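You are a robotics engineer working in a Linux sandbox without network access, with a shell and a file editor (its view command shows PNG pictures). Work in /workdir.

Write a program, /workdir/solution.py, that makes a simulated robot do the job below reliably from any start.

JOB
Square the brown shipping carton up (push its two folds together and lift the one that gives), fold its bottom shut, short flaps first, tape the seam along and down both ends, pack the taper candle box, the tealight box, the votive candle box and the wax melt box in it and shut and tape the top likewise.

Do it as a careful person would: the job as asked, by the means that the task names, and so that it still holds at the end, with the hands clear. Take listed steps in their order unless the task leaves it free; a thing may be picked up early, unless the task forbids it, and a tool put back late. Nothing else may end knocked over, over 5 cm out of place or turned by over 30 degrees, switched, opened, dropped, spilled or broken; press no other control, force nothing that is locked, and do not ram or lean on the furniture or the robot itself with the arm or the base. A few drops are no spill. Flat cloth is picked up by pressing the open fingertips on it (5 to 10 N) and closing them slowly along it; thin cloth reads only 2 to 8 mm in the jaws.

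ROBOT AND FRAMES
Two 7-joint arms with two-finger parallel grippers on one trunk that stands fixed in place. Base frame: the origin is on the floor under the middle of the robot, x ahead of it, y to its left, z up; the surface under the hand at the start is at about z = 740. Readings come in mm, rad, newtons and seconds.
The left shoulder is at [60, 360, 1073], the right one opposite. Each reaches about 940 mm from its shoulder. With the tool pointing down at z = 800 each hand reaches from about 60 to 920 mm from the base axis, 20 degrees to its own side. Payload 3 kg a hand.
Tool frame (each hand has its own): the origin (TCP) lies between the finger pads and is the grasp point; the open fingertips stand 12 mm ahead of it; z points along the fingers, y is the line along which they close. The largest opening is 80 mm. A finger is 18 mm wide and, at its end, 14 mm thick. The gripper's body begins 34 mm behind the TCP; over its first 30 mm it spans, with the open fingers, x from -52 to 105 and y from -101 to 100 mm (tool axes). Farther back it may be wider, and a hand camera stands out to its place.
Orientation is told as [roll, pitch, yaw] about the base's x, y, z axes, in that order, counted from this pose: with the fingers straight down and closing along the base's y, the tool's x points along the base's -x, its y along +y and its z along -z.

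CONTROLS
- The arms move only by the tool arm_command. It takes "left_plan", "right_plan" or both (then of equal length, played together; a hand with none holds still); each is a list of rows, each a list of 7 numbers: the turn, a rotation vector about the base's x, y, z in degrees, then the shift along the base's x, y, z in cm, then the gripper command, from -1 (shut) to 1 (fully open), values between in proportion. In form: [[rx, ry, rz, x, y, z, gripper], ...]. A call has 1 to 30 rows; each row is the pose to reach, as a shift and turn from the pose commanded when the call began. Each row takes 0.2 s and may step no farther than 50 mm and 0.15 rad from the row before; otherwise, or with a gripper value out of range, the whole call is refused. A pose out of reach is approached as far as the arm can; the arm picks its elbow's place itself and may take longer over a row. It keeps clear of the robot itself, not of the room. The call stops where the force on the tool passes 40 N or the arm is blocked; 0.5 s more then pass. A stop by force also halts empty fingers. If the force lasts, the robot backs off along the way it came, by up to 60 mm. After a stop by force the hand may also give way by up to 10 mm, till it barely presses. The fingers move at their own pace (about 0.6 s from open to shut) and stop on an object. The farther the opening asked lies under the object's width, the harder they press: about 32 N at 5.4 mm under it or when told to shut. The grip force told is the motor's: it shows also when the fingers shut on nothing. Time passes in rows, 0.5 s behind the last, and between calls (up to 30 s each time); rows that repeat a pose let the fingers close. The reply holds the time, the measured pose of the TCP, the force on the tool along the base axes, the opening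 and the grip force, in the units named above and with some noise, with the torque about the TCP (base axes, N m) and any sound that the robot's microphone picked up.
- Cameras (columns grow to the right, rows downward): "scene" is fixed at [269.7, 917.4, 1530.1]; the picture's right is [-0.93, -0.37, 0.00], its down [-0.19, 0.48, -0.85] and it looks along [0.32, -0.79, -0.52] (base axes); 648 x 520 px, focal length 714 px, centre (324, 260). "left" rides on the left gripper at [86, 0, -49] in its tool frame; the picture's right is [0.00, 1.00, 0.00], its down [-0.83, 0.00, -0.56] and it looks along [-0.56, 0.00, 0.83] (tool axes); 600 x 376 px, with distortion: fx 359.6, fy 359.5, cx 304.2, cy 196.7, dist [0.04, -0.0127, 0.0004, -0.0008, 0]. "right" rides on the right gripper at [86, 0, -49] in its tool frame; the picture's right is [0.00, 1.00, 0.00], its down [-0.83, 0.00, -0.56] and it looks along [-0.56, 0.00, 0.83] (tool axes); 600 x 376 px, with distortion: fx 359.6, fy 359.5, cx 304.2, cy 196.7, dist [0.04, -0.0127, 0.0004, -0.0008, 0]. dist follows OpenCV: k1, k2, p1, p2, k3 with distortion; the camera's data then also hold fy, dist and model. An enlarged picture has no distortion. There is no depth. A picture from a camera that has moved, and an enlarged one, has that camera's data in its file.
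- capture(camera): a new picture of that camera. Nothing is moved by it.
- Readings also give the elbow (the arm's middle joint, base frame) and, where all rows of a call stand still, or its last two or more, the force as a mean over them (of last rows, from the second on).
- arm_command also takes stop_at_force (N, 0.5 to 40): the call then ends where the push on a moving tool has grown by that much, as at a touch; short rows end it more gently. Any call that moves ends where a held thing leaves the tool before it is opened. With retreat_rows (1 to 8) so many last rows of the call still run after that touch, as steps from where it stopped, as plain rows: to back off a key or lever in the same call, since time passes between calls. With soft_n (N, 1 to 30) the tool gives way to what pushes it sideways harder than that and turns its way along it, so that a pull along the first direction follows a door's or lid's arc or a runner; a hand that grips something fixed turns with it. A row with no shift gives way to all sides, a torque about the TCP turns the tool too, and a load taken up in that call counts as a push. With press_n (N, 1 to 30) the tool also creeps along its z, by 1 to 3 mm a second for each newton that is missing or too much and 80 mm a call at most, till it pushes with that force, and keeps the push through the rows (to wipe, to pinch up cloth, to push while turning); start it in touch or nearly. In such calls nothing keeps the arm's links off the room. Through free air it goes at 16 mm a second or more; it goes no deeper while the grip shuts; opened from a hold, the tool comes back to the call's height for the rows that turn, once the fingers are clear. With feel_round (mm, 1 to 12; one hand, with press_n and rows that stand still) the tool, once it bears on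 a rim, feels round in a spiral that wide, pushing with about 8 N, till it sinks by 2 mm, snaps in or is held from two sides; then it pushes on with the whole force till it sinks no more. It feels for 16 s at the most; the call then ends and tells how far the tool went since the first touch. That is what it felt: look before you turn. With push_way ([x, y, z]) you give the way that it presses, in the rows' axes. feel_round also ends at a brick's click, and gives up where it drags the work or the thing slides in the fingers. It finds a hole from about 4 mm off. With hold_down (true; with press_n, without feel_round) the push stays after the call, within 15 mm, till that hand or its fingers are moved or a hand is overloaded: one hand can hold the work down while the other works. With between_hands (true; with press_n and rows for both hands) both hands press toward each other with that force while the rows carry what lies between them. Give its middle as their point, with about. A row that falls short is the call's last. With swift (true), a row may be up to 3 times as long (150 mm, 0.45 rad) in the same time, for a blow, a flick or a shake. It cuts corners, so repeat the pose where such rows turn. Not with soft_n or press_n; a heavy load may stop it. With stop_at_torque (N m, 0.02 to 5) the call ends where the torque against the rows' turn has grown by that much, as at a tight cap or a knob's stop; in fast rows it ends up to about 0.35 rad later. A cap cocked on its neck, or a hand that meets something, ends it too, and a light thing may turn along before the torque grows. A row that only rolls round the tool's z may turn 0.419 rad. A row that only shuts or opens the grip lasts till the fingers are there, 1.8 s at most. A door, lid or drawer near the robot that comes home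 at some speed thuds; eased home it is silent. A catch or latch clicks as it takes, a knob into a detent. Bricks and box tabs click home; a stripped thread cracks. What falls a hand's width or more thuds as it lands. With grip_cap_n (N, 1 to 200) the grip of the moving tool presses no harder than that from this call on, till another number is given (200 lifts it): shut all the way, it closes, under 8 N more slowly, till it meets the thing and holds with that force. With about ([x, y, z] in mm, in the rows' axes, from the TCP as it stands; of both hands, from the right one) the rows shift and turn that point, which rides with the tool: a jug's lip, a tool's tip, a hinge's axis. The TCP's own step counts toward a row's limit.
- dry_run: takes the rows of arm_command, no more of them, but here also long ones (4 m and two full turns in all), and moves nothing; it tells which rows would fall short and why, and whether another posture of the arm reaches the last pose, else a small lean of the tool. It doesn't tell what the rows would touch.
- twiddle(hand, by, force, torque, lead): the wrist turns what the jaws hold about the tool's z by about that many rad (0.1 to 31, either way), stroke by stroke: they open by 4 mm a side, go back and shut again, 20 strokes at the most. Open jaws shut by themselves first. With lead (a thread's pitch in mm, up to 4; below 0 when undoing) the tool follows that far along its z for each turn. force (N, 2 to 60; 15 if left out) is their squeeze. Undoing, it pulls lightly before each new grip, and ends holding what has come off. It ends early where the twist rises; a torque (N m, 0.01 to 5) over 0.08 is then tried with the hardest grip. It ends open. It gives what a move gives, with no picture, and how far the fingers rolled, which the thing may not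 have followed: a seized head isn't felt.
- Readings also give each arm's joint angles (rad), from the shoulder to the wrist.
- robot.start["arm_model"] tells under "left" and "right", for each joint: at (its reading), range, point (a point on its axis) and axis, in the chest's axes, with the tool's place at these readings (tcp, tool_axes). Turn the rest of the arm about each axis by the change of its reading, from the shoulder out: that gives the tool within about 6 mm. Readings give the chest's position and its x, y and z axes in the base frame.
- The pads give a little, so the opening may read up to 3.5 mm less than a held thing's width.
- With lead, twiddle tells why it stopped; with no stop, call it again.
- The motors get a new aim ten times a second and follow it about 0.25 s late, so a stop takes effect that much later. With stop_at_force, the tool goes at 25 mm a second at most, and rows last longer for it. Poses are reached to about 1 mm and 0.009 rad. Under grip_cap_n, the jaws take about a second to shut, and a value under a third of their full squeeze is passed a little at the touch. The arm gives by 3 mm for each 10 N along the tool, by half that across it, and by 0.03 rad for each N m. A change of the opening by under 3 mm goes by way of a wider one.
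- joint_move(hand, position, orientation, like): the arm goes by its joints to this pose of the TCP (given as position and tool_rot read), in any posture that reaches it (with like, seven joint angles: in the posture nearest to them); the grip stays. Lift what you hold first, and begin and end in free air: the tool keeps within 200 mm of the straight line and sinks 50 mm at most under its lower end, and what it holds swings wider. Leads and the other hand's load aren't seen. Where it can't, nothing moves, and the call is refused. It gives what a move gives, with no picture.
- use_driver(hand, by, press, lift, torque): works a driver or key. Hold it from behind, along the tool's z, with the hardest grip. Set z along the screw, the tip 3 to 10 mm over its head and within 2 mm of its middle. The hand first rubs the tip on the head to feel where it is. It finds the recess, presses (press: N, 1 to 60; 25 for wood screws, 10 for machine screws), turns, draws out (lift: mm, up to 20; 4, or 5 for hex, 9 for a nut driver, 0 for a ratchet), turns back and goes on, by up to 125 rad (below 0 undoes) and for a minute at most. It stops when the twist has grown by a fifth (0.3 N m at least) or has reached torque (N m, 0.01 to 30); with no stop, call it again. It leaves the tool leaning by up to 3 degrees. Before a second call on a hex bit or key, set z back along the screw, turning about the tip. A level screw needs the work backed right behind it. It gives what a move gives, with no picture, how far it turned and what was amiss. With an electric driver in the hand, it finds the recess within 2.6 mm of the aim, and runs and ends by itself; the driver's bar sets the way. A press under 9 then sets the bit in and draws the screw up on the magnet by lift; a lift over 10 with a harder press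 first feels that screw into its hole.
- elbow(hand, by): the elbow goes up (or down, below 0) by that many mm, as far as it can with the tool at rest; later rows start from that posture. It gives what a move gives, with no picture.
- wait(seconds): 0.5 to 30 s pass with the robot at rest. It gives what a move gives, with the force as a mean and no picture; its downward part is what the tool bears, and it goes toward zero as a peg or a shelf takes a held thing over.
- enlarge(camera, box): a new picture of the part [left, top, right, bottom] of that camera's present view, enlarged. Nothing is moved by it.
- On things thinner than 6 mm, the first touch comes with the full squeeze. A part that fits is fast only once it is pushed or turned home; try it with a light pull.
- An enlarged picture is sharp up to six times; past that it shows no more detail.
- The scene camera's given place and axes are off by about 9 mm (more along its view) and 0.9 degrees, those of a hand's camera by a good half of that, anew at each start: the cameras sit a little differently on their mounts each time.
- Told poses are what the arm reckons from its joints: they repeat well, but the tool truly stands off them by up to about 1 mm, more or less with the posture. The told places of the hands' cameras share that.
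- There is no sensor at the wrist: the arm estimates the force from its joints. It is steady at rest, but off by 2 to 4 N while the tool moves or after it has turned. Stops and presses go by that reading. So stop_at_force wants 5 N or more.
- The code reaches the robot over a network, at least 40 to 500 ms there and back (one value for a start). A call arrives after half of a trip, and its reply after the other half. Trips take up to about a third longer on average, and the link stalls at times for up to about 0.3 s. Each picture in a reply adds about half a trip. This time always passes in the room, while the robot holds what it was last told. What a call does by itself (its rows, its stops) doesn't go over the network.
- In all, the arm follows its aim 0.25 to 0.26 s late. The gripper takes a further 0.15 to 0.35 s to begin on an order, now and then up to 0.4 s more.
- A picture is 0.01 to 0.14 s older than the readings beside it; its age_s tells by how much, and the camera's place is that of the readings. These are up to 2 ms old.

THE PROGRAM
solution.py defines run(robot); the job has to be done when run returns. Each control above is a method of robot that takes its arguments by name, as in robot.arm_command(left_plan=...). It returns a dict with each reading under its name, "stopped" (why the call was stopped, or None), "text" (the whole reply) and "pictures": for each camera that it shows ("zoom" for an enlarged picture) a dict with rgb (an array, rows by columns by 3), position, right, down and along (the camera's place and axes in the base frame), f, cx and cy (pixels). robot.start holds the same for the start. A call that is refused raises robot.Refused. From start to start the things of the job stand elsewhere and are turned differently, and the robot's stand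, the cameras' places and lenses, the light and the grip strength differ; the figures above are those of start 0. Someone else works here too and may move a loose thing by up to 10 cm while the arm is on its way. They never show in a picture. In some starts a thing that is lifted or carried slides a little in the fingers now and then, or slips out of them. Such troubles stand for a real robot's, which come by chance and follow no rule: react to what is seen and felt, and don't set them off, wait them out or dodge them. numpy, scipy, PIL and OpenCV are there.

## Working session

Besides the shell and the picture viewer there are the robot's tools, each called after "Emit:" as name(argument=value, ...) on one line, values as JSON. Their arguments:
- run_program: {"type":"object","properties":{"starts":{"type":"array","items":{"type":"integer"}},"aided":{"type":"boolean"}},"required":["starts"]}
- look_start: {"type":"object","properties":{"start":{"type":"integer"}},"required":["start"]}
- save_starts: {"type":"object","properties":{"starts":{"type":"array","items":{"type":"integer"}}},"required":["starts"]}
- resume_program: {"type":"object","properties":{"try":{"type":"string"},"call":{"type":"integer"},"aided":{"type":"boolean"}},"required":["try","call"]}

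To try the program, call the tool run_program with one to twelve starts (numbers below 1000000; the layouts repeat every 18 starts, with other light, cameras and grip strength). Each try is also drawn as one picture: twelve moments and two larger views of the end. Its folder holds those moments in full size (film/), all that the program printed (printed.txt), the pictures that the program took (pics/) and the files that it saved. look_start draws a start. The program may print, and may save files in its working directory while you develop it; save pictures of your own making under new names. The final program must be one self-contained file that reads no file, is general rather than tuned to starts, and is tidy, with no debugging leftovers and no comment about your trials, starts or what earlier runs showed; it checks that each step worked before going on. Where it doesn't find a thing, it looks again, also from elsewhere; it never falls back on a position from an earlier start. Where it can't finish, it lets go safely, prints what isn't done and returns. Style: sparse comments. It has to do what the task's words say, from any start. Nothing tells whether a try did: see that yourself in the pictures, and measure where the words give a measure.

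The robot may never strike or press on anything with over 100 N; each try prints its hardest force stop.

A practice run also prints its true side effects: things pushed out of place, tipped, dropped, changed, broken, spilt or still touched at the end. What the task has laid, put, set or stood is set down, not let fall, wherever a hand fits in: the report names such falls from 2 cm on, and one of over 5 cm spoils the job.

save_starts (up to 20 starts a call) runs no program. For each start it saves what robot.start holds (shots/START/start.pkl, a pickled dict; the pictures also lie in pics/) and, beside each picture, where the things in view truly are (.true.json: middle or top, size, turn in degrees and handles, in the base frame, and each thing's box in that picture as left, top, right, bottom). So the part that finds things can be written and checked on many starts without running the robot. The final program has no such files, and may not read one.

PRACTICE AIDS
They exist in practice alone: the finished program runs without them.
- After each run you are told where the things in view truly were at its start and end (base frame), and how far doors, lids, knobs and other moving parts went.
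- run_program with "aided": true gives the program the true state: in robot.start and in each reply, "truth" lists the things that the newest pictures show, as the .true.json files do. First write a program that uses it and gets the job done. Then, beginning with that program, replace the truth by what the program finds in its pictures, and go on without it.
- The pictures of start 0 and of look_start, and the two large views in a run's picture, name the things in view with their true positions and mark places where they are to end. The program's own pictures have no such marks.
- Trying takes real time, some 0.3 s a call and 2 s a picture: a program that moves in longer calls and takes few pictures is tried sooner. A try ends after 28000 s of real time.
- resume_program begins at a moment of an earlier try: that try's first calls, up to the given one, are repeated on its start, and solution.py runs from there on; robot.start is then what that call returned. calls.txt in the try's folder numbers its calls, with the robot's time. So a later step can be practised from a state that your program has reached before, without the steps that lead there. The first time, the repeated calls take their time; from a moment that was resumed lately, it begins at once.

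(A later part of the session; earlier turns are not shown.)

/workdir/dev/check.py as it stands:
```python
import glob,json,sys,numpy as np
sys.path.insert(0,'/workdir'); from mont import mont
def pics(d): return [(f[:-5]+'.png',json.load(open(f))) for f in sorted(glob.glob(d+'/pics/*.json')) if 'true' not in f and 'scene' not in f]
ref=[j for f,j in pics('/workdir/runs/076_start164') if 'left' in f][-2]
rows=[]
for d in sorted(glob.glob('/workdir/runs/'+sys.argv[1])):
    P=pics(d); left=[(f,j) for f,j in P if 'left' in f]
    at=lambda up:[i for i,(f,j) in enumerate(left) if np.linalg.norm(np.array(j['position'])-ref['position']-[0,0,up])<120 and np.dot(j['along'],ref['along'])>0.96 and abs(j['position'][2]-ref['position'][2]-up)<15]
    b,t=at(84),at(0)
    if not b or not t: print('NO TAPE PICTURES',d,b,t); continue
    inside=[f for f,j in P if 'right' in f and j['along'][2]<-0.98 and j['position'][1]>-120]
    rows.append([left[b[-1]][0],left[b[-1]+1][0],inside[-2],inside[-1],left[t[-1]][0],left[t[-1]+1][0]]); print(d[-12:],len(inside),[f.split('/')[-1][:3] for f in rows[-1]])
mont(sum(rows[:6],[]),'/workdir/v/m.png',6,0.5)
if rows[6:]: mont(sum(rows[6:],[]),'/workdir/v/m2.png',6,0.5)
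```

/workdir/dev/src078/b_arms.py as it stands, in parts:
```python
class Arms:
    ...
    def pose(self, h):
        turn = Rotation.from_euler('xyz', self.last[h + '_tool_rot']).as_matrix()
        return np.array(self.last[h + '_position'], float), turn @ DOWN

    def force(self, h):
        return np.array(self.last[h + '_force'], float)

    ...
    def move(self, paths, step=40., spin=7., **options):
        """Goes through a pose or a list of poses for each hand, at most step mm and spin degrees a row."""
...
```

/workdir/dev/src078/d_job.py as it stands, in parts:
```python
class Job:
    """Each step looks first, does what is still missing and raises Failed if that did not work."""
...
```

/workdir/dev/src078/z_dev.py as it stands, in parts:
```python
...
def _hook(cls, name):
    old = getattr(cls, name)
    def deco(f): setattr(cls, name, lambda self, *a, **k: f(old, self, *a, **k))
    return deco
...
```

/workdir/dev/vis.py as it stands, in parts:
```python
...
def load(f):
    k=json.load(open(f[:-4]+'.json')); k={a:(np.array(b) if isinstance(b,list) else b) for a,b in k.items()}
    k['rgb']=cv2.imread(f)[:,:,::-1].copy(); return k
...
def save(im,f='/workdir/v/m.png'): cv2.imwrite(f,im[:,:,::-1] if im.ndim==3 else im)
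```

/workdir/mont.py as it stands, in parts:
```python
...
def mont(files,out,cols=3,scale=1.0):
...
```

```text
truly, parts that move: brown shipping carton left top flap turns from 90 (shut) to 0 (open) degrees: 0 at the start, 0 to 103.8 on the way, 90 at the end; brown shipping carton front top flap turns from 90 (shut) to 0 (open) degrees: -0 at the start, -0.3 to 90.3 on the way, 90.2 at the end; brown shipping carton left wall turns from 90 (shut) to 0 (open) degrees: 2 at the start, 2 to 132.3 on the way, 89.2 at the end; brown shipping carton left bottom flap turns from 90 (shut) to 0 (open) degrees: 0 at the start, 0 to 121.2 on the way, 89.7 at the end; brown shipping carton back top flap turns from 90 (shut) to 0 (open) degrees: 0 at the start, -2.1 to 90.3 on the way, 90.3 at the end; brown shipping carton front bottom flap turns from 90 (shut) to 0 (open) degrees: -0 at the start, -1.5 to 90.3 on the way, 90 at the end; brown shipping carton right bottom flap turns from 90 (shut) to 0 (open) degrees: -0 at the start, -0 to 121.3 on the way, 89.7 at the end; brown shipping carton right wall turns from 90 (shut) to 0 (open) degrees: 2 at the start, 2 to 89.9 on the way, 89.2 at the end

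start 191: the program ran to its end; ended at 1275 s after 651 calls; force stops 0; side effects: none; picture: runs/079_start191/film.png
truly, at the start (base frame, mm): brown shipping carton middle [621.0, 10.0, 742.0], turned -77.0 degrees; taper candle box middle [574.0, -413.0, 753.0], turned -168.0 degrees; brown shipping carton inside top [578.0, -1.0, 828.0], turned -77.0 degrees; tealight box middle [901.0, -147.0, 757.0], turned 48.0 degrees; votive candle box middle [819.0, -364.0, 761.0], turned 9.0 degrees; wax melt box middle [744.0, -523.0, 754.0], turned -63.0 degrees; brown shipping carton left top flap middle [700.0, 65.0, 749.0], turned to 0.0 degrees (shut 90.0, open 0.0); brown shipping carton left wall middle [613.0, 44.0, 749.0], turned to 2.0 degrees (shut 90.0, open 0.0); brown shipping carton front top flap middle [712.0, 32.0, 742.0], turned to 0.0 degrees (shut 90.0, open 0.0); brown shipping carton left bottom flap middle [525.0, 23.0, 749.0], turned to 0.0 degrees (shut 90.0, open 0.0); brown shipping carton front bottom flap middle [530.0, -12.0, 742.0], turned to 0.0 degrees (shut 90.0, open 0.0); brown shipping carton back bottom flap middle [569.0, -177.0, 752.0], turned to 0.0 degrees (shut 90.0, open 0.0); red tape gun middle [871.0, 165.0, 769.0], turned -63.0 degrees; brown shipping carton back wall middle [661.0, -155.0, 752.0], turned to 178.0 degrees (shut 90.0, open 0.0); brown shipping carton back top flap middle [752.0, -134.0, 752.0], turned to 0.0 degrees (shut 90.0, open 0.0)
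truly, at the end (base frame, mm): brown shipping carton middle [497.0, 137.0, 792.0], turned 21.0 degrees; brown shipping carton back top flap middle [546.0, 16.0, 843.0], turned to 90.3 degrees (shut 90.0, open 0.0); brown shipping carton back wall middle [562.0, -24.0, 792.0], turned to 90.7 degrees (shut 90.0, open 0.0); brown shipping carton front top flap middle [513.0, 97.0, 843.0], turned to 90.2 degrees (shut 90.0, open 0.0)
truly, parts that move: brown shipping carton left top flap turns from 90 (shut) to 0 (open) degrees: 0 at the start, 0 to 103.8 on the way, 90 at the end; brown shipping carton left wall turns from 90 (shut) to 0 (open) degrees: 2 at the start, 2 to 135 on the way, 89.3 at the end; brown shipping carton front top flap turns from 90 (shut) to 0 (open) degrees: 0 at the start, -0.6 to 90.3 on the way, 90.2 at the end; brown shipping carton left bottom flap turns from 90 (shut) to 0 (open) degrees: 0 at the start, 0 to 120.9 on the way, 89.7 at the end; brown shipping carton front bottom flap turns from 90 (shut) to 0 (open) degrees: 0 at the start, -1.5 to 90.3 on the way, 90 at the end; brown shipping carton back bottom flap turns from 90 (shut) to 0 (open) degrees: 0 at the start, -3 to 90.3 on the way, 90 at the end; brown shipping carton back wall turns from 90 (shut) to 0 (open) degrees: 178 at the start, 45 to 178 on the way, 90.7 at the end; brown shipping carton back top flap turns from 90 (shut) to 0 (open) degrees: 0 at the start, -2.5 to 90.3 on the way, 90.3 at the end
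Folding and taping the top: stopped in row 19 (left hand): the held thing left the tool; the commanded pose is now the measured one.

start 192: the program ran to its end; ended at 1224 s after 594 calls; force stops 0; side effects: none; picture: runs/079_start192/film.png
truly, at the start (base frame, mm): brown shipping carton middle [510.0, 182.0, 742.0], turned 89.0 degrees; taper candle box middle [591.0, -30.0, 753.0], turned 26.0 degrees; brown shipping carton inside top [554.0, 181.0, 829.0], turned 89.0 degrees; tealight box middle [769.0, -303.0, 757.0], turned -178.0 degrees; votive candle box middle [535.0, -224.0, 761.0], turned 67.0 degrees; wax melt box middle [824.0, -206.0, 754.0], turned -116.0 degrees; brown shipping carton back bottom flap middle [606.0, 350.0, 752.0], turned to 0.0 degrees (shut 90.0, open 0.0); brown shipping carton back wall middle [512.0, 352.0, 752.0], turned to 178.0 degrees (shut 90.0, open 0.0); brown shipping carton front bottom flap middle [604.0, 180.0, 742.0], turned to -0.0 degrees (shut 90.0, open 0.0); brown shipping carton left bottom flap middle [599.0, 145.0, 749.0], turned to 0.0 degrees (shut 90.0, open 0.0); brown shipping carton left wall middle [509.0, 147.0, 749.0], turned to 2.0 degrees (shut 90.0, open 0.0); brown shipping carton right bottom flap middle [603.0, 386.0, 745.0], turned to -0.0 degrees (shut 90.0, open 0.0); brown shipping carton right wall middle [513.0, 387.0, 745.0], turned to 2.0 degrees (shut 90.0, open 0.0); red tape gun middle [754.0, 271.0, 769.0], turned -80.0 degrees; brown shipping carton back top flap middle [419.0, 353.0, 752.0], turned to 0.0 degrees (shut 90.0, open 0.0); brown shipping carton front top flap middle [416.0, 183.0, 742.0], turned to -0.0 degrees (shut 90.0, open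 0.0)
truly, at the end (base frame, mm): brown shipping carton middle [459.0, 112.0, 792.0], turned 21.0 degrees; brown shipping carton back top flap middle [509.0, -9.0, 843.0], turned to 90.3 degrees (shut 90.0, open 0.0); brown shipping carton back wall middle [524.0, -49.0, 792.0], turned to 90.7 degrees (shut 90.0, open 0.0); brown shipping carton left top flap middle [419.0, 3.0, 839.0], turned to 90.0 degrees (shut 90.0, open 0.0); brown shipping carton right top flap middle [565.0, 59.0, 839.0], turned to 90.0 degrees (shut 90.0, open 0.0); brown shipping carton left wall middle [378.0, -13.0, 792.0], turned to 89.3 degrees (shut 90.0, open 0.0); brown shipping carton front top flap middle [475.0, 72.0, 843.0], turned to 90.2 degrees (shut 90.0, open 0.0)
truly, parts that move: brown shipping carton back bottom flap turns from 90 (shut) to 0 (open) degrees: 0 at the start, -2.8 to 90.3 on the way, 90 at the end; brown shipping carton back wall turns from 90 (shut) to 0 (open) degrees: 178 at the start, 47 to 178 on the way, 90.7 at the end; brown shipping carton front bottom flap turns from 90 (shut) to 0 (open) degrees: -0 at the start, -1.5 to 90.3 on the way, 90 at the end; brown shipping carton left bottom flap turns from 90 (shut) to 0 (open) degrees: 0 at the start, 0 to 120.9 on the way, 89.7 at the end; brown shipping carton left wall turns from 90 (shut) to 0 (open) degrees: 2 at the start, 2 to 133 on the way, 89.3 at the end; brown shipping carton right bottom flap turns from 90 (shut) to 0 (open) degrees: -0 at the start, -0 to 121.1 on the way, 89.7 at the end; brown shipping carton right wall turns from 90 (shut) to 0 (open) degrees: 2 at the start, 2 to 133 on the way, 89.3 at the end; brown shipping carton back top flap turns from 90 (shut) to 0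 (open) degrees: 0 at the start, -1.9 to 90.3 on the way, 90.3 at the end
```

```bash
cd /workdir; rm -f v/m.png v/m2.png; python3 dev/check.py '079_start*' >/dev/null && python3 -c "
from PIL import Image
a,b=Image.open('v/m.png'),Image.open('v/m2.png'); print(a.size,b.size)
c=Image.new('RGB',(1800,2256)); c.paste(a,(0,0)); c.paste(b,(0,1128)); c.resize((1260,1579),Image.LANCZOS).save('v/m3.png')"; sed -n 85,144p src/d_job.py; awk 'NR>17 && NR<125 {printf "%s:%d:%s ", $1,$2,substr($4,1,1)}' runs/079_start188/calls.txt; ls runs/079_start188/pics | grep png | head -36 | tail -25 | tr '\n' ' '
```

```text
(1800, 1128) (1800, 940)
    def square(self):
        arms = self.arms
        centre, u, skew, _ = self.eyes.see_carton()
        if skew > 55:
            return
        w = np.cross(Z, u)
        stopper, lifter = (L, R) if u[1] < 0 else (R, L)
        others = self.outlines()

        def room(offset):
            fingers = ((288, 325), (offset - 12, offset + 12)), ((-170, -120), (offset - 42, offset + 42))
            return min(10, *[least_gap(rectangle(centre, azimuth(u), *f), others) for f in fingers]) - abs(offset) / 20
        centre = centre + w * max(range(-20, 21, 5), key=room)
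        floor = {L: 0., R: 0.}

        def stop(s, z, tilt):
            return tip_at(centre + u * s + Z * (z + floor[stopper]), leaning(-u, tilt, -u), x=9)

        def hook(s, z, tilt):
            Q = leaning(u, tilt, -w * np.sign(w[0]))
            return tip_at(centre + u * s + Z * (z + floor[lifter]), Q, y=40 * np.sign(Q[:, 1] @ u))

        def folds(a, closer):
            """The hands at the two folds with the carton open by a degrees."""
            give = max(0, 27 - 66 * cos(a) / sin(a))
            return {stopper: stop(-139 + closer - give, 0.8, 5 + 17.5 * ramp(a, 25, 55)),
                    lifter: hook(122 - closer + 170 * cos(a) + 3 * ramp(a, 40, 90), 3.9 + 170 * sin(a), 6 - 5 * ramp(a, 60, 90))}

        start = max(2, skew)
        arms.opening.update({stopper: 40, lifter: 80})
        beside = {stopper: stop(-150, 2.5, 0), lifter: hook(300, 4, 6) if start < 6 else folds(start, -8)[lifter]}
        arms.travel({h: shifted(pose, Z * 50) for h, pose in beside.items()}, TABLE + 220)
        self.eyes.confirm(L, R)
        arms.go(beside, 15)
        for h in (L, R) if start < 6 else (stopper,):
            gone = arms.press({h: -Z}, 5, 9, 'the table')
            floor[h] = 4 - gone
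            arms.shift({h: Z * gone})
        arms.go(folds(start, -7), 2, 1)
        rest = arms.at_rest()
        arms.go(folds(start, 0), 2)
        closer = arms.press({stopper: u, lifter: -u}, 7 if start < 6 else 3, 7, 'the folds', rest)
        for first, last in itertools.pairwise([start] + [a for a in (12, 20, 28, 90) if a > start]):
            poses = [folds(a, closer) for a in steps([first, last], 2)]
            arms.go({h: [pose[h] for pose in poses] for h in (L, R)})
            if last < 30 and not 1.5 < (arms.force(lifter) - rest[lifter]) @ u < 25:
                raise Failed('the fold did not give')
        arms.press({lifter: -Z}, 14, 10, 'the raised fold', rest)
        arms.go({stopper: [stop(-190, 15, 22), stop(-215, 70, 20), stop(-330, 130, 20), stop(-350, 260, 10)]}, 25)

        # Card springs back, so the creases are bent well past square.
        top = arms.aim[lifter]
        for arc in ([(90, 0), (105, 0), (130, 2)], [(130, 2), (90, 2), (75, 7), (65, 20)]):
            arms.go({lifter: [shifted(top, 170 * (u * cos(a) + Z * (sin(a) - 1)) + Z * up) for a, up in steps(arc, (2.5, 9))]})
            arms.wait(6)
        arms.shift({lifter: Z * 60 + u * 5}, 15)
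        self.eyes.carton[3] = 68
        if self.eyes.see_carton()[2] < 55:
            raise Failed('the carton did not stay open')

18:23:c 19:23:c 20:58:a 21:59:w 22:59:c 23:59:c 24:66:a 25:68:w 26:68:c 27:68:c 28:70:a 29:71:w 30:72:a 31:73:a 32:75:a 33:76:a 34:77:a 35:78:w 36:79:a 37:80:a 38:82:a 39:83:a 40:84:a 41:85:w 42:87:a 43:88:a 44:90:a 45:91:a 46:92:a 47:94:a 48:95:a 49:98:a 50:100:a 51:104:a 52:105:a 53:106:e 54:108:a 55:109:e 56:110:a 57:112:e 58:113:a 59:119:j 60:120:a 61:122:a 62:123:a 63:125:a 64:126:a 65:127:a 66:128:w 67:129:c 68:129:c 69:136:a 70:137:w 71:137:c 72:137:c 73:139:a 74:140:w 75:141:a 76:143:a 77:144:a 78:145:a 79:146:w 80:147:a 81:148:a 82:150:a 83:151:a 84:152:a 85:153:a 86:155:w 87:156:a 88:157:a 89:159:a 90:160:a 91:161:a 92:163:a 93:164:a 94:166:a 95:168:a 96:170:a 97:174:a 98:175:a 99:176:e 100:178:a 101:179:e 102:180:a 103:182:e 104:183:a 105:189:j 106:190:a 107:192:a 108:193:a 109:194:a 110:196:a 111:197:a 112:198:w 113:198:c 114:198:c 115:205:a 116:207:w 117:207:c 118:207:c 119:210:a 120:211:w 121:212:a 122:213:a 123:214:a 124:215:a 027_left.png 028_right.png 032_left.png 033_right.png 082_left.png 083_right.png 087_left.png 088_right.png 135_left.png 136_right.png 140_left.png 141_right.png 184_left.png 185_right.png 190_left.png 191_right.png 209_left.png 210_right.png 221_left.png 239_left.png 240_right.png 245_left.png 246_right.png 256_left.png 257_right.png 
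```

View /workdir/v/m3.png

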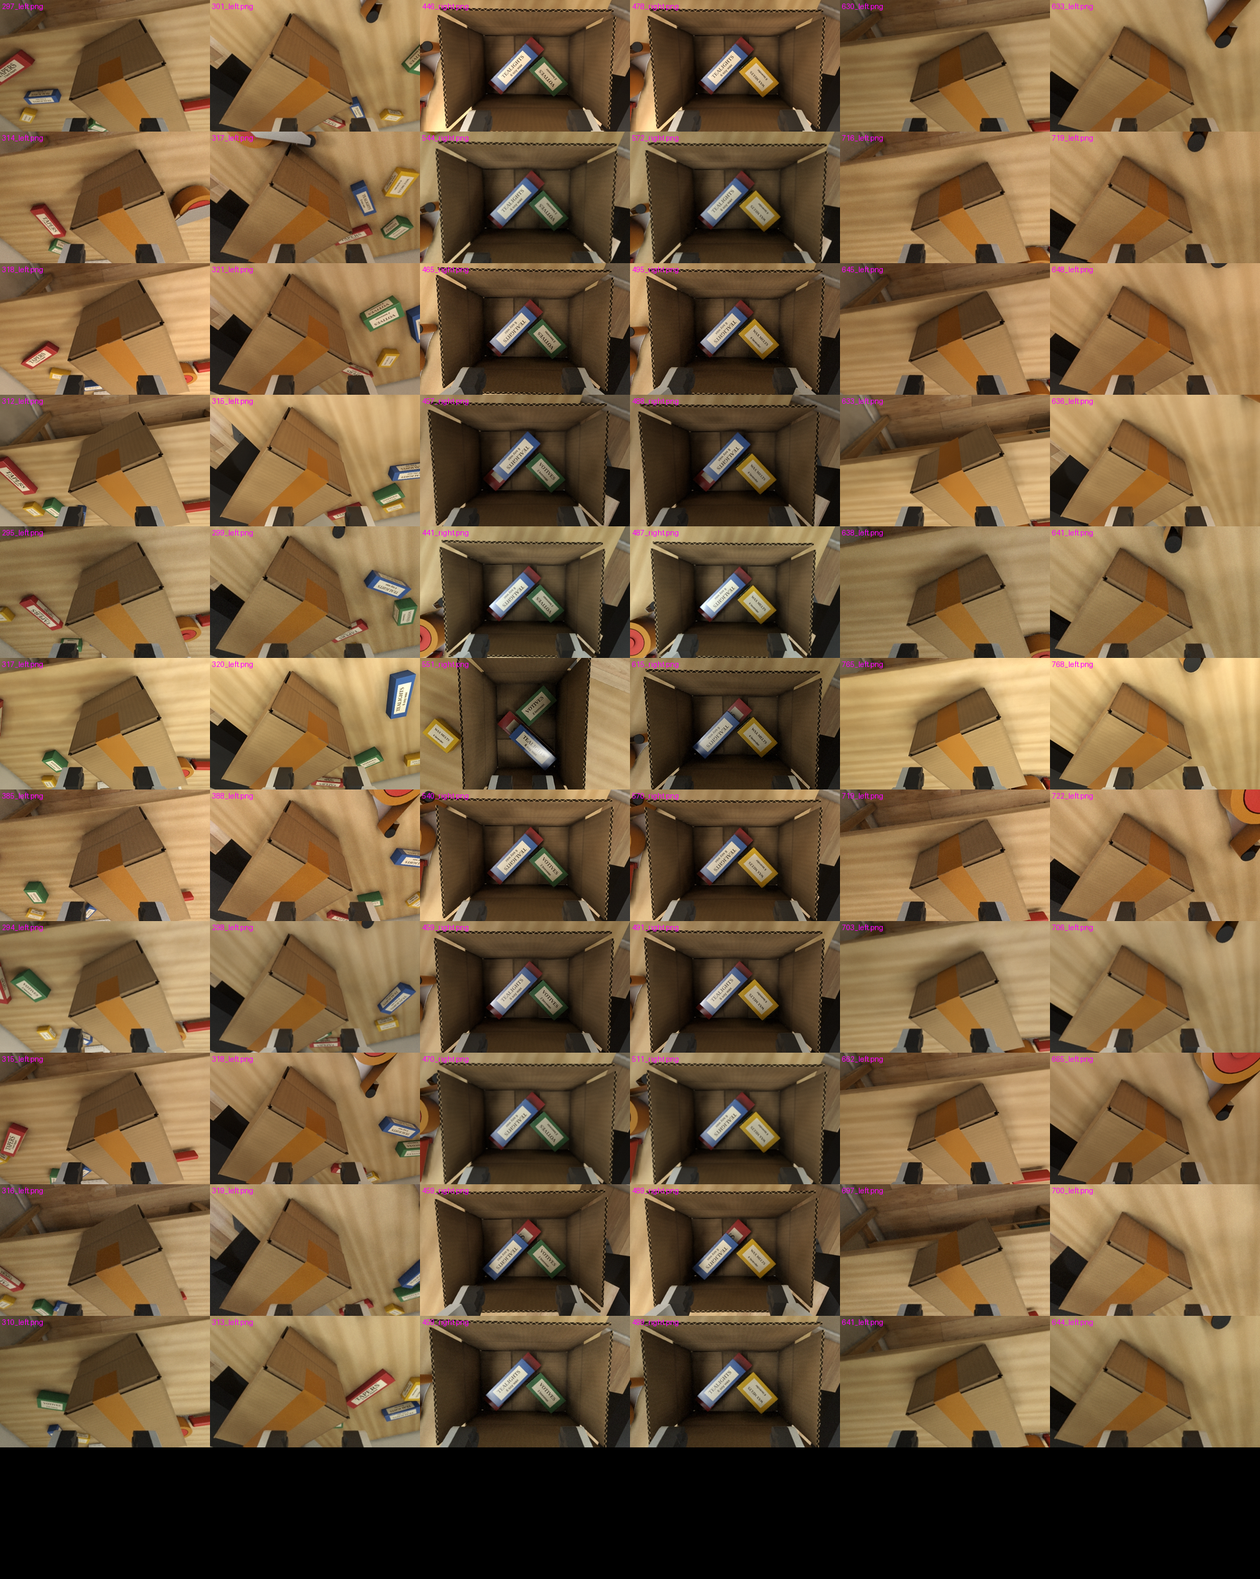

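```bash
cd /workdir && python3 dev/check.py '079_start*' | grep NO; sed -i 's/>0.96 and/>0.9 and/' dev/check.py; rm -f v/m.png; python3 dev/check.py '079_start181'; cat runs/075_start163/printed.txt | cut -c1-90
cat > dev/x_arc.py <<'E'

@_hook(Arms, 'go')
def _(old, self, paths, *a, **k):
    if len(paths) == 2 and isinstance(paths[L], list) and len(paths[L]) == 31:
        for i in range(0, 22, 2):
            ok = self.move({h: paths[h][i:i + 2] for h in paths})
            dbg('arc', 32 + 2 * i, self.force(L), np.array(self.last['left_moment']), self.pose(L)[0] - paths[L][i + 1][0], self.force(R), self.last['left_elbow'])
            if not ok: break
        raise Halt
    return old(self, paths, *a, **k)
E
./mk fails=0 extra=dev/x_arc.py
```

```text
NO TAPE PICTURES /workdir/runs/079_start181 [] [57]
NO TAPE PICTURES /workdir/runs/079_start181 [] [57]
Squaring the carton: stopped in row 4 (left hand): the force on the tool passed its limit Traceback (most recent call last):
  File "/workdir/dev/check.py", line 13, in <module>
    mont(sum(rows[:6],[]),'/workdir/v/m.png',6,0.5)
    ~~~~^^^^^^^^^^^^^^^^^^^^^^^^^^^^^^^^^^^^^^^^^^^
  File "/workdir/mont.py", line 6, in mont
    w=max(i.width for i in ims);h=max(i.height for i in ims)
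ValueError: max() iterable argument is empty
```

View /workdir/v/m.png

```text
The path /workdir/v/m.png does not exist. Please provide a valid path.
```

Emit:
run_program(starts=[188,163,170], aided=true)

```text
start 188: the program ran to its end; ended at 107 s after 61 calls; force stops 0; side effects: order carton back is still touched; order carton left is still touched; picture: runs/080_start188/film.png
truly, at the start (base frame, mm): brown shipping carton middle [486.0, 33.0, 742.0], turned -67.0 degrees; taper candle box middle [462.0, -467.0, 753.0], turned -57.0 degrees; brown shipping carton inside top [445.0, 15.0, 828.0], turned -67.0 degrees; tealight box middle [813.0, -171.0, 757.0], turned 144.0 degrees; votive candle box middle [635.0, -348.0, 761.0], turned -5.0 degrees; wax melt box middle [822.0, -453.0, 754.0], turned -132.0 degrees; brown shipping carton left top flap middle [555.0, 100.0, 749.0], turned to 0.0 degrees (shut 90.0, open 0.0); brown shipping carton front top flap middle [572.0, 69.0, 742.0], turned to 0.0 degrees (shut 90.0, open 0.0); brown shipping carton left wall middle [472.0, 65.0, 749.0], turned to 2.0 degrees (shut 90.0, open 0.0); red tape gun middle [770.0, 138.0, 769.0], turned -79.0 degrees; brown shipping carton back bottom flap middle [466.0, -160.0, 752.0], turned to 0.0 degrees (shut 90.0, open 0.0); brown shipping carton back wall middle [552.0, -124.0, 752.0], turned to 178.0 degrees (shut 90.0, open 0.0); brown shipping carton back top flap middle [638.0, -87.0, 752.0], turned to 0.0 degrees (shut 90.0, open 0.0); brown shipping carton left bottom flap middle [389.0, 30.0, 749.0], turned to 0.0 degrees (shut 90.0, open 0.0); brown shipping carton front bottom flap middle [399.0, -4.0, 742.0], turned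 to 0.0 degrees (shut 90.0, open 0.0)
truly, at the end (base frame, mm): brown shipping carton middle [486.0, 34.0, 745.0], turned -67.0 degrees; taper candle box middle [462.0, -467.0, 753.0], turned -57.0 degrees; tealight box middle [813.0, -171.0, 757.0], turned 144.0 degrees; votive candle box middle [635.0, -348.0, 761.0], turned -5.0 degrees; wax melt box middle [822.0, -453.0, 754.0], turned -132.0 degrees; brown shipping carton back wall middle [506.0, -15.0, 910.0], turned to 106.8 degrees (shut 90.0, open 0.0); brown shipping carton left wall middle [449.0, 121.0, 832.0], turned to 73.2 degrees (shut 90.0, open 0.0); brown shipping carton right wall middle [543.0, -103.0, 824.0], turned to 73.2 degrees (shut 90.0, open 0.0); brown shipping carton left bottom flap middle [366.0, 87.0, 831.0], turned to 0.0 degrees (shut 90.0, open 0.0); brown shipping carton back top flap middle [593.0, 21.0, 910.0], turned to 0.0 degrees (shut 90.0, open 0.0); brown shipping carton back bottom flap middle [420.0, -52.0, 910.0], turned to 0.0 degrees (shut 90.0, open 0.0); brown shipping carton left top flap middle [532.0, 156.0, 832.0], turned to 0.0 degrees (shut 90.0, open 0.0); brown shipping carton right top flap middle [626.0, -68.0, 824.0], turned to 0.0 degrees (shut 90.0, open 0.0); brown shipping carton right bottom flap middle [460.0, -138.0, 823.0], turned to 0.0 degrees (shut 90.0, open 0.0); brown shipping carton front bottom flap middle [399.0, -2.0, 745.0], turned to 0.2 degrees (shut 90.0, open 0.0); brown shipping carton front top flap middle [572.0, 70.0, 745.0], turned to 0.0 degrees (shut 90.0, open 0.0)
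truly, parts that move: brown shipping carton left top flap turns from 90 (shut) to 0 (open) degrees: 0 at the start, 0 to 0 on the way, 0 at the end; brown shipping carton front top flap turns from 90 (shut) to 0 (open) degrees: 0 at the start, 0 to 0 on the way, 0 at the end; brown shipping carton left wall turns from 90 (shut) to 0 (open) degrees: 2 at the start, 2 to 73.2 on the way, 73.2 at the end; brown shipping carton back bottom flap turns from 90 (shut) to 0 (open) degrees: 0 at the start, 0 to 0 on the way, 0 at the end; brown shipping carton back wall turns from 90 (shut) to 0 (open) degrees: 178 at the start, 106.8 to 178 on the way, 106.8 at the end; brown shipping carton back top flap turns from 90 (shut) to 0 (open) degrees: 0 at the start, 0 to 0 on the way, 0 at the end; brown shipping carton left bottom flap turns from 90 (shut) to 0 (open) degrees: 0 at the start, 0 to 0 on the way, 0 at the end; brown shipping carton front bottom flap turns from 90 (shut) to 0 (open) degrees: 0 at the start, 0 to 0.2 on the way, 0.2 at the end
halted at call 61

start 163: the program ran to its end; ended at 109 s after 63 calls; force stops 0; side effects: order carton right is still touched; order carton back is still touched; order carton left is still touched; picture: runs/080_start163/film.png
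truly, at the start (base frame, mm): taper candle box middle [392.0, -411.0, 753.0], turned -147.0 degrees; brown shipping carton inside top [352.0, 12.0, 828.0], turned -81.0 degrees; tealight box middle [688.0, -181.0, 757.0], turned -116.0 degrees; votive candle box middle [737.0, -352.0, 761.0], turned 109.0 degrees; wax melt box middle [526.0, -518.0, 754.0], turned 88.0 degrees; red tape gun middle [684.0, 223.0, 769.0], turned -84.0 degrees; brown shipping carton left top flap middle [480.0, 67.0, 749.0], turned to 0.0 degrees (shut 90.0, open 0.0); brown shipping carton front top flap middle [489.0, 33.0, 742.0], turned to 0.0 degrees (shut 90.0, open 0.0); brown shipping carton left wall middle [391.0, 54.0, 749.0], turned to 2.0 degrees (shut 90.0, open 0.0); brown shipping carton back top flap middle [515.0, -135.0, 752.0], turned to 0.0 degrees (shut 90.0, open 0.0); carton leaflet middle [939.0, -57.0, 873.0], turned -94.0 degrees; brown shipping carton right top flap middle [516.0, -170.0, 745.0], turned to -0.0 degrees (shut 90.0, open 0.0); brown shipping carton right wall middle [427.0, -184.0, 745.0], turned to 2.0 degrees (shut 90.0, open 0.0); brown shipping carton back wall middle [422.0, -149.0, 752.0], turned to 178.0 degrees (shut 90.0, open 0.0); brown shipping carton left bottom flap middle [302.0, 40.0, 749.0], turned to 0.0 degrees (shut 90.0, open 0.0); brown shipping carton front bottom flap middle [304.0, 5.0, 742.0], turned to 0.0 degrees (shut 90.0, open 0.0)
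truly, at the end (base frame, mm): brown shipping carton middle [396.0, 21.0, 745.0], turned -81.0 degrees; taper candle box middle [392.0, -411.0, 753.0], turned -147.0 degrees; tealight box middle [688.0, -181.0, 757.0], turned -116.0 degrees; votive candle box middle [737.0, -352.0, 761.0], turned 109.0 degrees; wax melt box middle [526.0, -518.0, 754.0], turned 88.0 degrees; brown shipping carton back wall middle [404.0, -33.0, 910.0], turned to 107.1 degrees (shut 90.0, open 0.0); brown shipping carton left wall middle [382.0, 114.0, 831.0], turned to 72.9 degrees (shut 90.0, open 0.0); brown shipping carton right wall middle [418.0, -126.0, 824.0], turned to 72.9 degrees (shut 90.0, open 0.0); brown shipping carton back top flap middle [497.0, -19.0, 910.0], turned to 0.0 degrees (shut 90.0, open 0.0); brown shipping carton left top flap middle [471.0, 128.0, 831.0], turned to 0.0 degrees (shut 90.0, open 0.0); brown shipping carton left bottom flap middle [293.0, 101.0, 831.0], turned to 0.0 degrees (shut 90.0, open 0.0); brown shipping carton back bottom flap middle [311.0, -47.0, 910.0], turned to 0.0 degrees (shut 90.0, open 0.0); brown shipping carton right top flap middle [507.0, -113.0, 823.0], turned to -0.0 degrees (shut 90.0, open 0.0); brown shipping carton right bottom flap middle [329.0, -140.0, 823.0], turned to 0.0 degrees (shut 90.0, open 0.0); brown shipping carton front top flap middle [489.0, 35.0, 745.0], turned to 0.0 degrees (shut 90.0, open 0.0); brown shipping carton front bottom flap middle [303.0, 7.0, 745.0], turned to 0.0 degrees (shut 90.0, open 0.0)
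truly, parts that move: brown shipping carton left top flap turns from 90 (shut) to 0 (open) degrees: 0 at the start, 0 to 0 on the way, 0 at the end; brown shipping carton front top flap turns from 90 (shut) to 0 (open) degrees: 0 at the start, 0 to 0 on the way, 0 at the end; brown shipping carton left wall turns from 90 (shut) to 0 (open) degrees: 2 at the start, 2 to 72.9 on the way, 72.9 at the end; brown shipping carton back top flap turns from 90 (shut) to 0 (open) degrees: 0 at the start, 0 to 0 on the way, 0 at the end; brown shipping carton right top flap turns from 90 (shut) to 0 (open) degrees: -0 at the start, -0 to -0 on the way, -0 at the end; brown shipping carton right wall turns from 90 (shut) to 0 (open) degrees: 2 at the start, 2 to 72.9 on the way, 72.9 at the end; brown shipping carton back wall turns from 90 (shut) to 0 (open) degrees: 178 at the start, 107.1 to 178 on the way, 107.1 at the end; brown shipping carton left bottom flap turns from 90 (shut) to 0 (open) degrees: 0 at the start, 0 to 0 on the way, 0 at the end
halted at call 63

start 170: the program ran to its end; ended at 98 s after 42 calls; force stops 1, the hardest at 40 N; side effects: none; picture: runs/080_start170/film.png
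truly, at the start (base frame, mm): brown shipping carton middle [486.0, 33.0, 742.0], turned -67.0 degrees; taper candle box middle [462.0, -467.0, 753.0], turned -57.0 degrees; brown shipping carton inside top [445.0, 15.0, 828.0], turned -67.0 degrees; tealight box middle [813.0, -171.0, 757.0], turned 144.0 degrees; votive candle box middle [635.0, -348.0, 761.0], turned -5.0 degrees; wax melt box middle [822.0, -454.0, 754.0], turned -132.0 degrees; brown shipping carton right bottom flap middle [483.0, -191.0, 745.0], turned to -0.0 degrees (shut 90.0, open 0.0); brown shipping carton back bottom flap middle [466.0, -160.0, 752.0], turned to 0.0 degrees (shut 90.0, open 0.0); brown shipping carton left top flap middle [555.0, 100.0, 749.0], turned to 0.0 degrees (shut 90.0, open 0.0); brown shipping carton front top flap middle [572.0, 69.0, 742.0], turned to 0.0 degrees (shut 90.0, open 0.0); brown shipping carton back wall middle [552.0, -124.0, 752.0], turned to 178.0 degrees (shut 90.0, open 0.0); brown shipping carton left wall middle [472.0, 65.0, 749.0], turned to 2.0 degrees (shut 90.0, open 0.0); red tape gun middle [770.0, 138.0, 769.0], turned -79.0 degrees; brown shipping carton back top flap middle [638.0, -87.0, 752.0], turned to 0.0 degrees (shut 90.0, open 0.0); brown shipping carton left bottom flap middle [389.0, 30.0, 749.0], turned to 0.0 degrees (shut 90.0, open 0.0); brown shipping carton front bottom flap middle [399.0, -4.0, 742.0], turned to 0.0 degrees (shut 90.0, open 0.0)
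truly, at the end (base frame, mm): brown shipping carton middle [486.0, 33.0, 742.0], turned -67.0 degrees; taper candle box middle [462.0, -467.0, 753.0], turned -57.0 degrees; tealight box middle [813.0, -171.0, 757.0], turned 144.0 degrees; votive candle box middle [635.0, -348.0, 761.0], turned -5.0 degrees; wax melt box middle [822.0, -454.0, 754.0], turned -132.0 degrees; brown shipping carton back wall middle [552.0, -124.0, 752.0], turned to 178.0 degrees (shut 90.0, open 0.0); brown shipping carton left wall middle [472.0, 65.0, 749.0], turned to 2.0 degrees (shut 90.0, open 0.0); brown shipping carton back top flap middle [638.0, -87.0, 752.0], turned to 0.0 degrees (shut 90.0, open 0.0); brown shipping carton back bottom flap middle [466.0, -160.0, 752.0], turned to 0.0 degrees (shut 90.0, open 0.0); brown shipping carton left top flap middle [555.0, 100.0, 749.0], turned to 0.0 degrees (shut 90.0, open 0.0); brown shipping carton left bottom flap middle [389.0, 30.0, 749.0], turned to 0.0 degrees (shut 90.0, open 0.0); brown shipping carton front top flap middle [572.0, 69.0, 742.0], turned to -0.0 degrees (shut 90.0, open 0.0); brown shipping carton front bottom flap middle [399.0, -4.0, 742.0], turned to -0.0 degrees (shut 90.0, open 0.0); red tape gun middle [770.0, 138.0, 769.0], turned -79.0 degrees
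truly, parts that move: brown shipping carton right bottom flap turns from 90 (shut) to 0 (open) degrees: -0 at the start, -0 to -0 on the way, -0 at the end; brown shipping carton back bottom flap turns from 90 (shut) to 0 (open) degrees: 0 at the start, 0 to 0 on the way, 0 at the end; brown shipping carton left top flap turns from 90 (shut) to 0 (open) degrees: 0 at the start, 0 to 0 on the way, 0 at the end; brown shipping carton front top flap turns from 90 (shut) to 0 (open) degrees: 0 at the start, 0 to 0 on the way, -0 at the end; brown shipping carton back wall turns from 90 (shut) to 0 (open) degrees: 178 at the start, 178 to 178 on the way, 178 at the end; brown shipping carton left wall turns from 90 (shut) to 0 (open) degrees: 2 at the start, 2 to 2 on the way, 2 at the end; brown shipping carton back top flap turns from 90 (shut) to 0 (open) degrees: 0 at the start, 0 to 0 on the way, 0 at the end; brown shipping carton left bottom flap turns from 90 (shut) to 0 (open) degrees: 0 at the start, 0 to 0 on the way, 0 at the end
halted at call 42
```

```bash
cd /workdir && ./mk final; for n in 188 163 170; do echo == $n; grep -E "arc|press| C None" runs/080_start$n/dbg.txt | sed -E 's/ +/ /g; s/ \[[0-9., -]*, [0-9.]*\]$//' | cut -c1-110; done
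```

```text
== 188
23 C None [486. 32. -67. 2. 0. 0. 0. 0.] 0.78 151
33 press 5 4.5
39 press 5 4.6
47 press 7 5.5
51 arc 32 [-3.3 8.9 1. ] [-0. 0. 0.] [-1.6 1.9 0.1] [ 2.7 -8.9 3.3]
52 arc 36 [-2.3 7.9 -0.7] [0.1 0.2 0.1] [-1.6 1.6 -0.1] [ 3.3 -7.5 2.6]
53 arc 40 [-1.6 5.5 -0.8] [0.1 0. 0.1] [-1.1 1.5 -0.1] [ 2.8 -9.3 4.8]
54 arc 44 [-1.8 5.7 -2.1] [-0.1 0.2 -0.2] [-1.1 1.7 -0. ] [ 3.3 -8. 3.2]
55 arc 48 [ 0. 6.8 -2.3] [-0.3 0.1 -0.2] [-0.9 1.1 -0. ] [ 1.9 -7.6 2.9]
56 arc 52 [-1.2 4.1 2.7] [ 0. 0.2 -0.2] [-1.2 0.2 -0. ] [-0.5 -5.7 3.8]
57 arc 56 [ 0.5 5.5 -1. ] [-0. 0.2 -0. ] [-0.7 0.3 -0. ] [ 0.7 -5.1 3.8]
58 arc 60 [ 1.1 5.5 -1.9] [0. 0.1 0. ] [-0.7 0.3 -0. ] [ 1.8 -5.1 3.9]
59 arc 64 [ 0.9 5.7 -1.5] [0. 0.2 0. ] [-0.8 0.3 -0. ] [-0.5 -4.8 3.6]
60 arc 68 [ 1.5 4. -1.9] [ 0.1 0.2 -0. ] [-0.5 -0.1 -0. ] [ 1.1 -4.4 3.1]
61 arc 72 [ 2.2 0.3 -3.6] [ 0.2 0.3 -0.1] [-0. -0.2 -0.1] [ 1.1 -2.8 1.7]
== 163
23 C None [397. 19. -81. 2. 0. 0. 0. 0.] 0.81 160
36 press 5 3.9
42 press 5 4.7
49 press 7 4.5
53 arc 32 [-0.4 5.4 -3.4] [ 0.1 0.2 -0.1] [-1. 2.3 -0.5] [ 1.8 -8.2 1.4]
54 arc 36 [ 0.6 8.3 -3.5] [-0. 0.2 -0.1] [-0.3 2.1 -0.3] [ 1.2 -6.5 1.3]
55 arc 40 [ 0.3 5.9 -5.9] [-0.2 0.3 -0.2] [-0.6 2.3 -0.4] [ 1.2 -6.5 3.4]
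56 arc 44 [ 0.4 5.6 -3.1] [-0.1 0.2 -0.1] [-0.8 1.5 -0.6] [ 2. -3.6 1.5]
57 arc 48 [-1.9 5.3 -2.7] [-0.1 0. -0.1] [-0.5 1.4 -0.6] [ 1.6 -5.2 2.8]
58 arc 52 [-0.6 2.6 -4.9] [ 0.1 0.1 -0.2] [-0. 1. -0.5] [ 1.1 -1.8 -0.2]
59 arc 56 [ 1.1 3.1 -3.6] [-0.1 0.3 -0.3] [-0.6 1. -0.3] [ 1. -4.1 2.7]
60 arc 60 [ 0.8 3.2 -4.9] [-0.1 0.3 -0.3] [-0.6 0.9 -0.4] [ 1.3 -2.4 0.5]
61 arc 64 [ 0.3 2.2 -5.2] [-0.1 0.3 -0.2] [-0.7 0.8 -0.4] [ 1.1 -3. 2.4]
62 arc 68 [ 0.3 2.7 -4.7] [-0.1 0.2 -0.3] [-0.7 0.2 -0.3] [ 0.1 -2.4 0.9]
63 arc 72 [ 1.2 0.6 -4.8] [-0.1 0.3 -0.3] [-0.2 -0.7 -0.6] [ 0.3 -1.4 -0.5]
== 170
23 C None [486. 32. -67. 2. 0. 0. 0. 0.] 0.81 171
33 press 5 4.6
38 press 5 3.6
```

```bash
cd /workdir && tail -3 runs/080_start170/dbg.txt | cut -c1-200; for n in 170 188; do echo $n; awk '$2=="l" && $1>=33 && $1<=43 && ($1<35 || $1>38)' runs/080_start$n/log.txt | sed 's/\.0\b//g; s/, /,/g' | cut -d' ' -f1,3-7; done
python3 - <<'E'
import glob,json,sys,numpy as np
sys.path.insert(0,'/workdir'); from mont import mont
P=[(f[:-5]+'.png',json.load(open(f))) for f in sorted(glob.glob('runs/079_start181/pics/*.json')) if 'true' not in f and 'scene' not in f]
left=[x for x in P if 'left' in x[0]]; r=left[-1][1]
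b=[i for i,(f,j) in enumerate(left[:-2]) if np.dot(j['along'],r['along'])>0.95 and np.linalg.norm(np.array(j['position'])-r['position']-[0,0,84])<70][-1]
inside=[f for f,j in P if 'right' in f and j['along'][2]<-0.98 and j['position'][1]>-140]
mont([left[b-1][0],left[b][0],inside[-2],inside[-1],left[-2][0],left[-1][0]],'v/m.png',6,0.42)
E
```

```text
38 press 5 3.6
42 !! stopped in row 4 (left hand): the force on the tool passed its limit at 40 N (the readings are from after the stop); the commanded pose is now the mea
42 FAILED Failed('stopped in row 4 (left hand): the force on the tool passed its limit at 40 N (the readings are from after the stop); the commanded pose is now the measured one') ['square:1097']
170
33 [431,162,752] [0,-0,-1.17] [-1.6,0.5,5.7] [0.52,0.41,-0.02,2.6,0.06,0.13,-0.72] [236,261,1330]
34 [431,162,754] [0,-0,-1.17] [-1.1,0.2,-0.2] [0.52,0.4,-0.01,2.61,0.06,0.13,-0.73] [235,262,1331]
39 [431,162,754] [0,-0,-1.17] [-1.4,-0.4,0.6] [0.52,0.4,-0.01,2.61,0.06,0.13,-0.73] [235,262,1331]
40 [433,159,754] [0,-0.09,-1.17] [-0.3,-1,-0.8] [0.35,0.42,0.13,2.63,0.1,0.03,-0.8] [247,280,1328]
41 [433,159,753] [-0,-0.09,-1.17] [0,-1,-0.5] [0.35,0.42,0.13,2.63,0.1,0.03,-0.8] [247,280,1328]
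42 [435,155,753] [-0,-0.09,-1.17] [-0.8,-1,-1.7] [0.36,0.43,0.13,2.62,0.1,0.04,-0.8] [248,277,1327]
188
33 [431,162,752] [0,-0,-1.17] [1.4,2.4,4.8] [0.52,0.41,-0.02,2.6,0.07,0.13,-0.73] [236,260,1330]
34 [431,162,754] [0,-0,-1.17] [1.7,1.2,-0.7] [0.52,0.4,-0.02,2.61,0.07,0.13,-0.73] [234,261,1331]
39 [431,162,754] [0,-0,-1.17] [1.1,2.4,-0.9] [0.52,0.4,-0.02,2.61,0.07,0.13,-0.73] [234,261,1331]
40 [431,162,754] [0,-0,-1.17] [0.7,3,-0.9] [0.52,0.4,-0.02,2.61,0.07,0.13,-0.73] [234,262,1331]
41 [433,160,753] [0,-0.08,-1.17] [1.1,2.3,-1.9] [0.37,0.42,0.12,2.63,0.11,0.03,-0.81] [246,277,1328]
42 [432,159,753] [0,-0.08,-1.17] [1.1,2,-1.6] [0.37,0.42,0.12,2.63,0.11,0.03,-0.81] [246,277,1328]
43 [435,153,753] [0,-0.08,-1.17] [0.6,2,-1.2] [0.39,0.43,0.11,2.61,0.11,0.04,-0.8] [246,274,1327]
(1512, 157)
```

View /workdir/v/m.png

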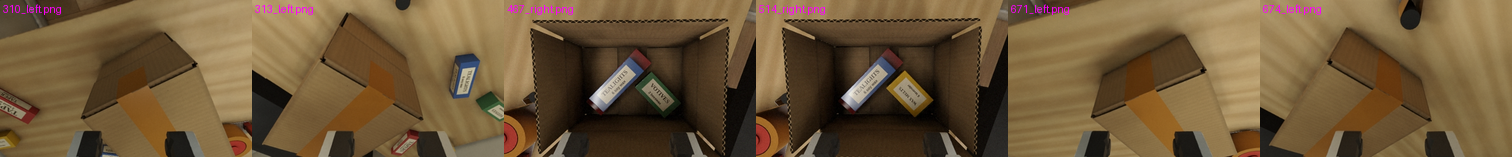

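```bash
cd /workdir && sed -i 's/stop(-139 + closer - give, 0.8, 5/stop(-139 + closer - give, 1.6, 5/' src/d_job.py && diff -r src dev/src078 | grep -c '^<' && cat > dev/x_sq.py <<'E'

Job.gather = lambda self: None
@_hook(Arms, 'press')
def _(old, self, ways, newtons, *a):
    r = old(self, ways, newtons, *a)
    if newtons == 14: raise Halt
    return r
E
./mk fails=0 extra=dev/x_sq.py
```

```text
1
```

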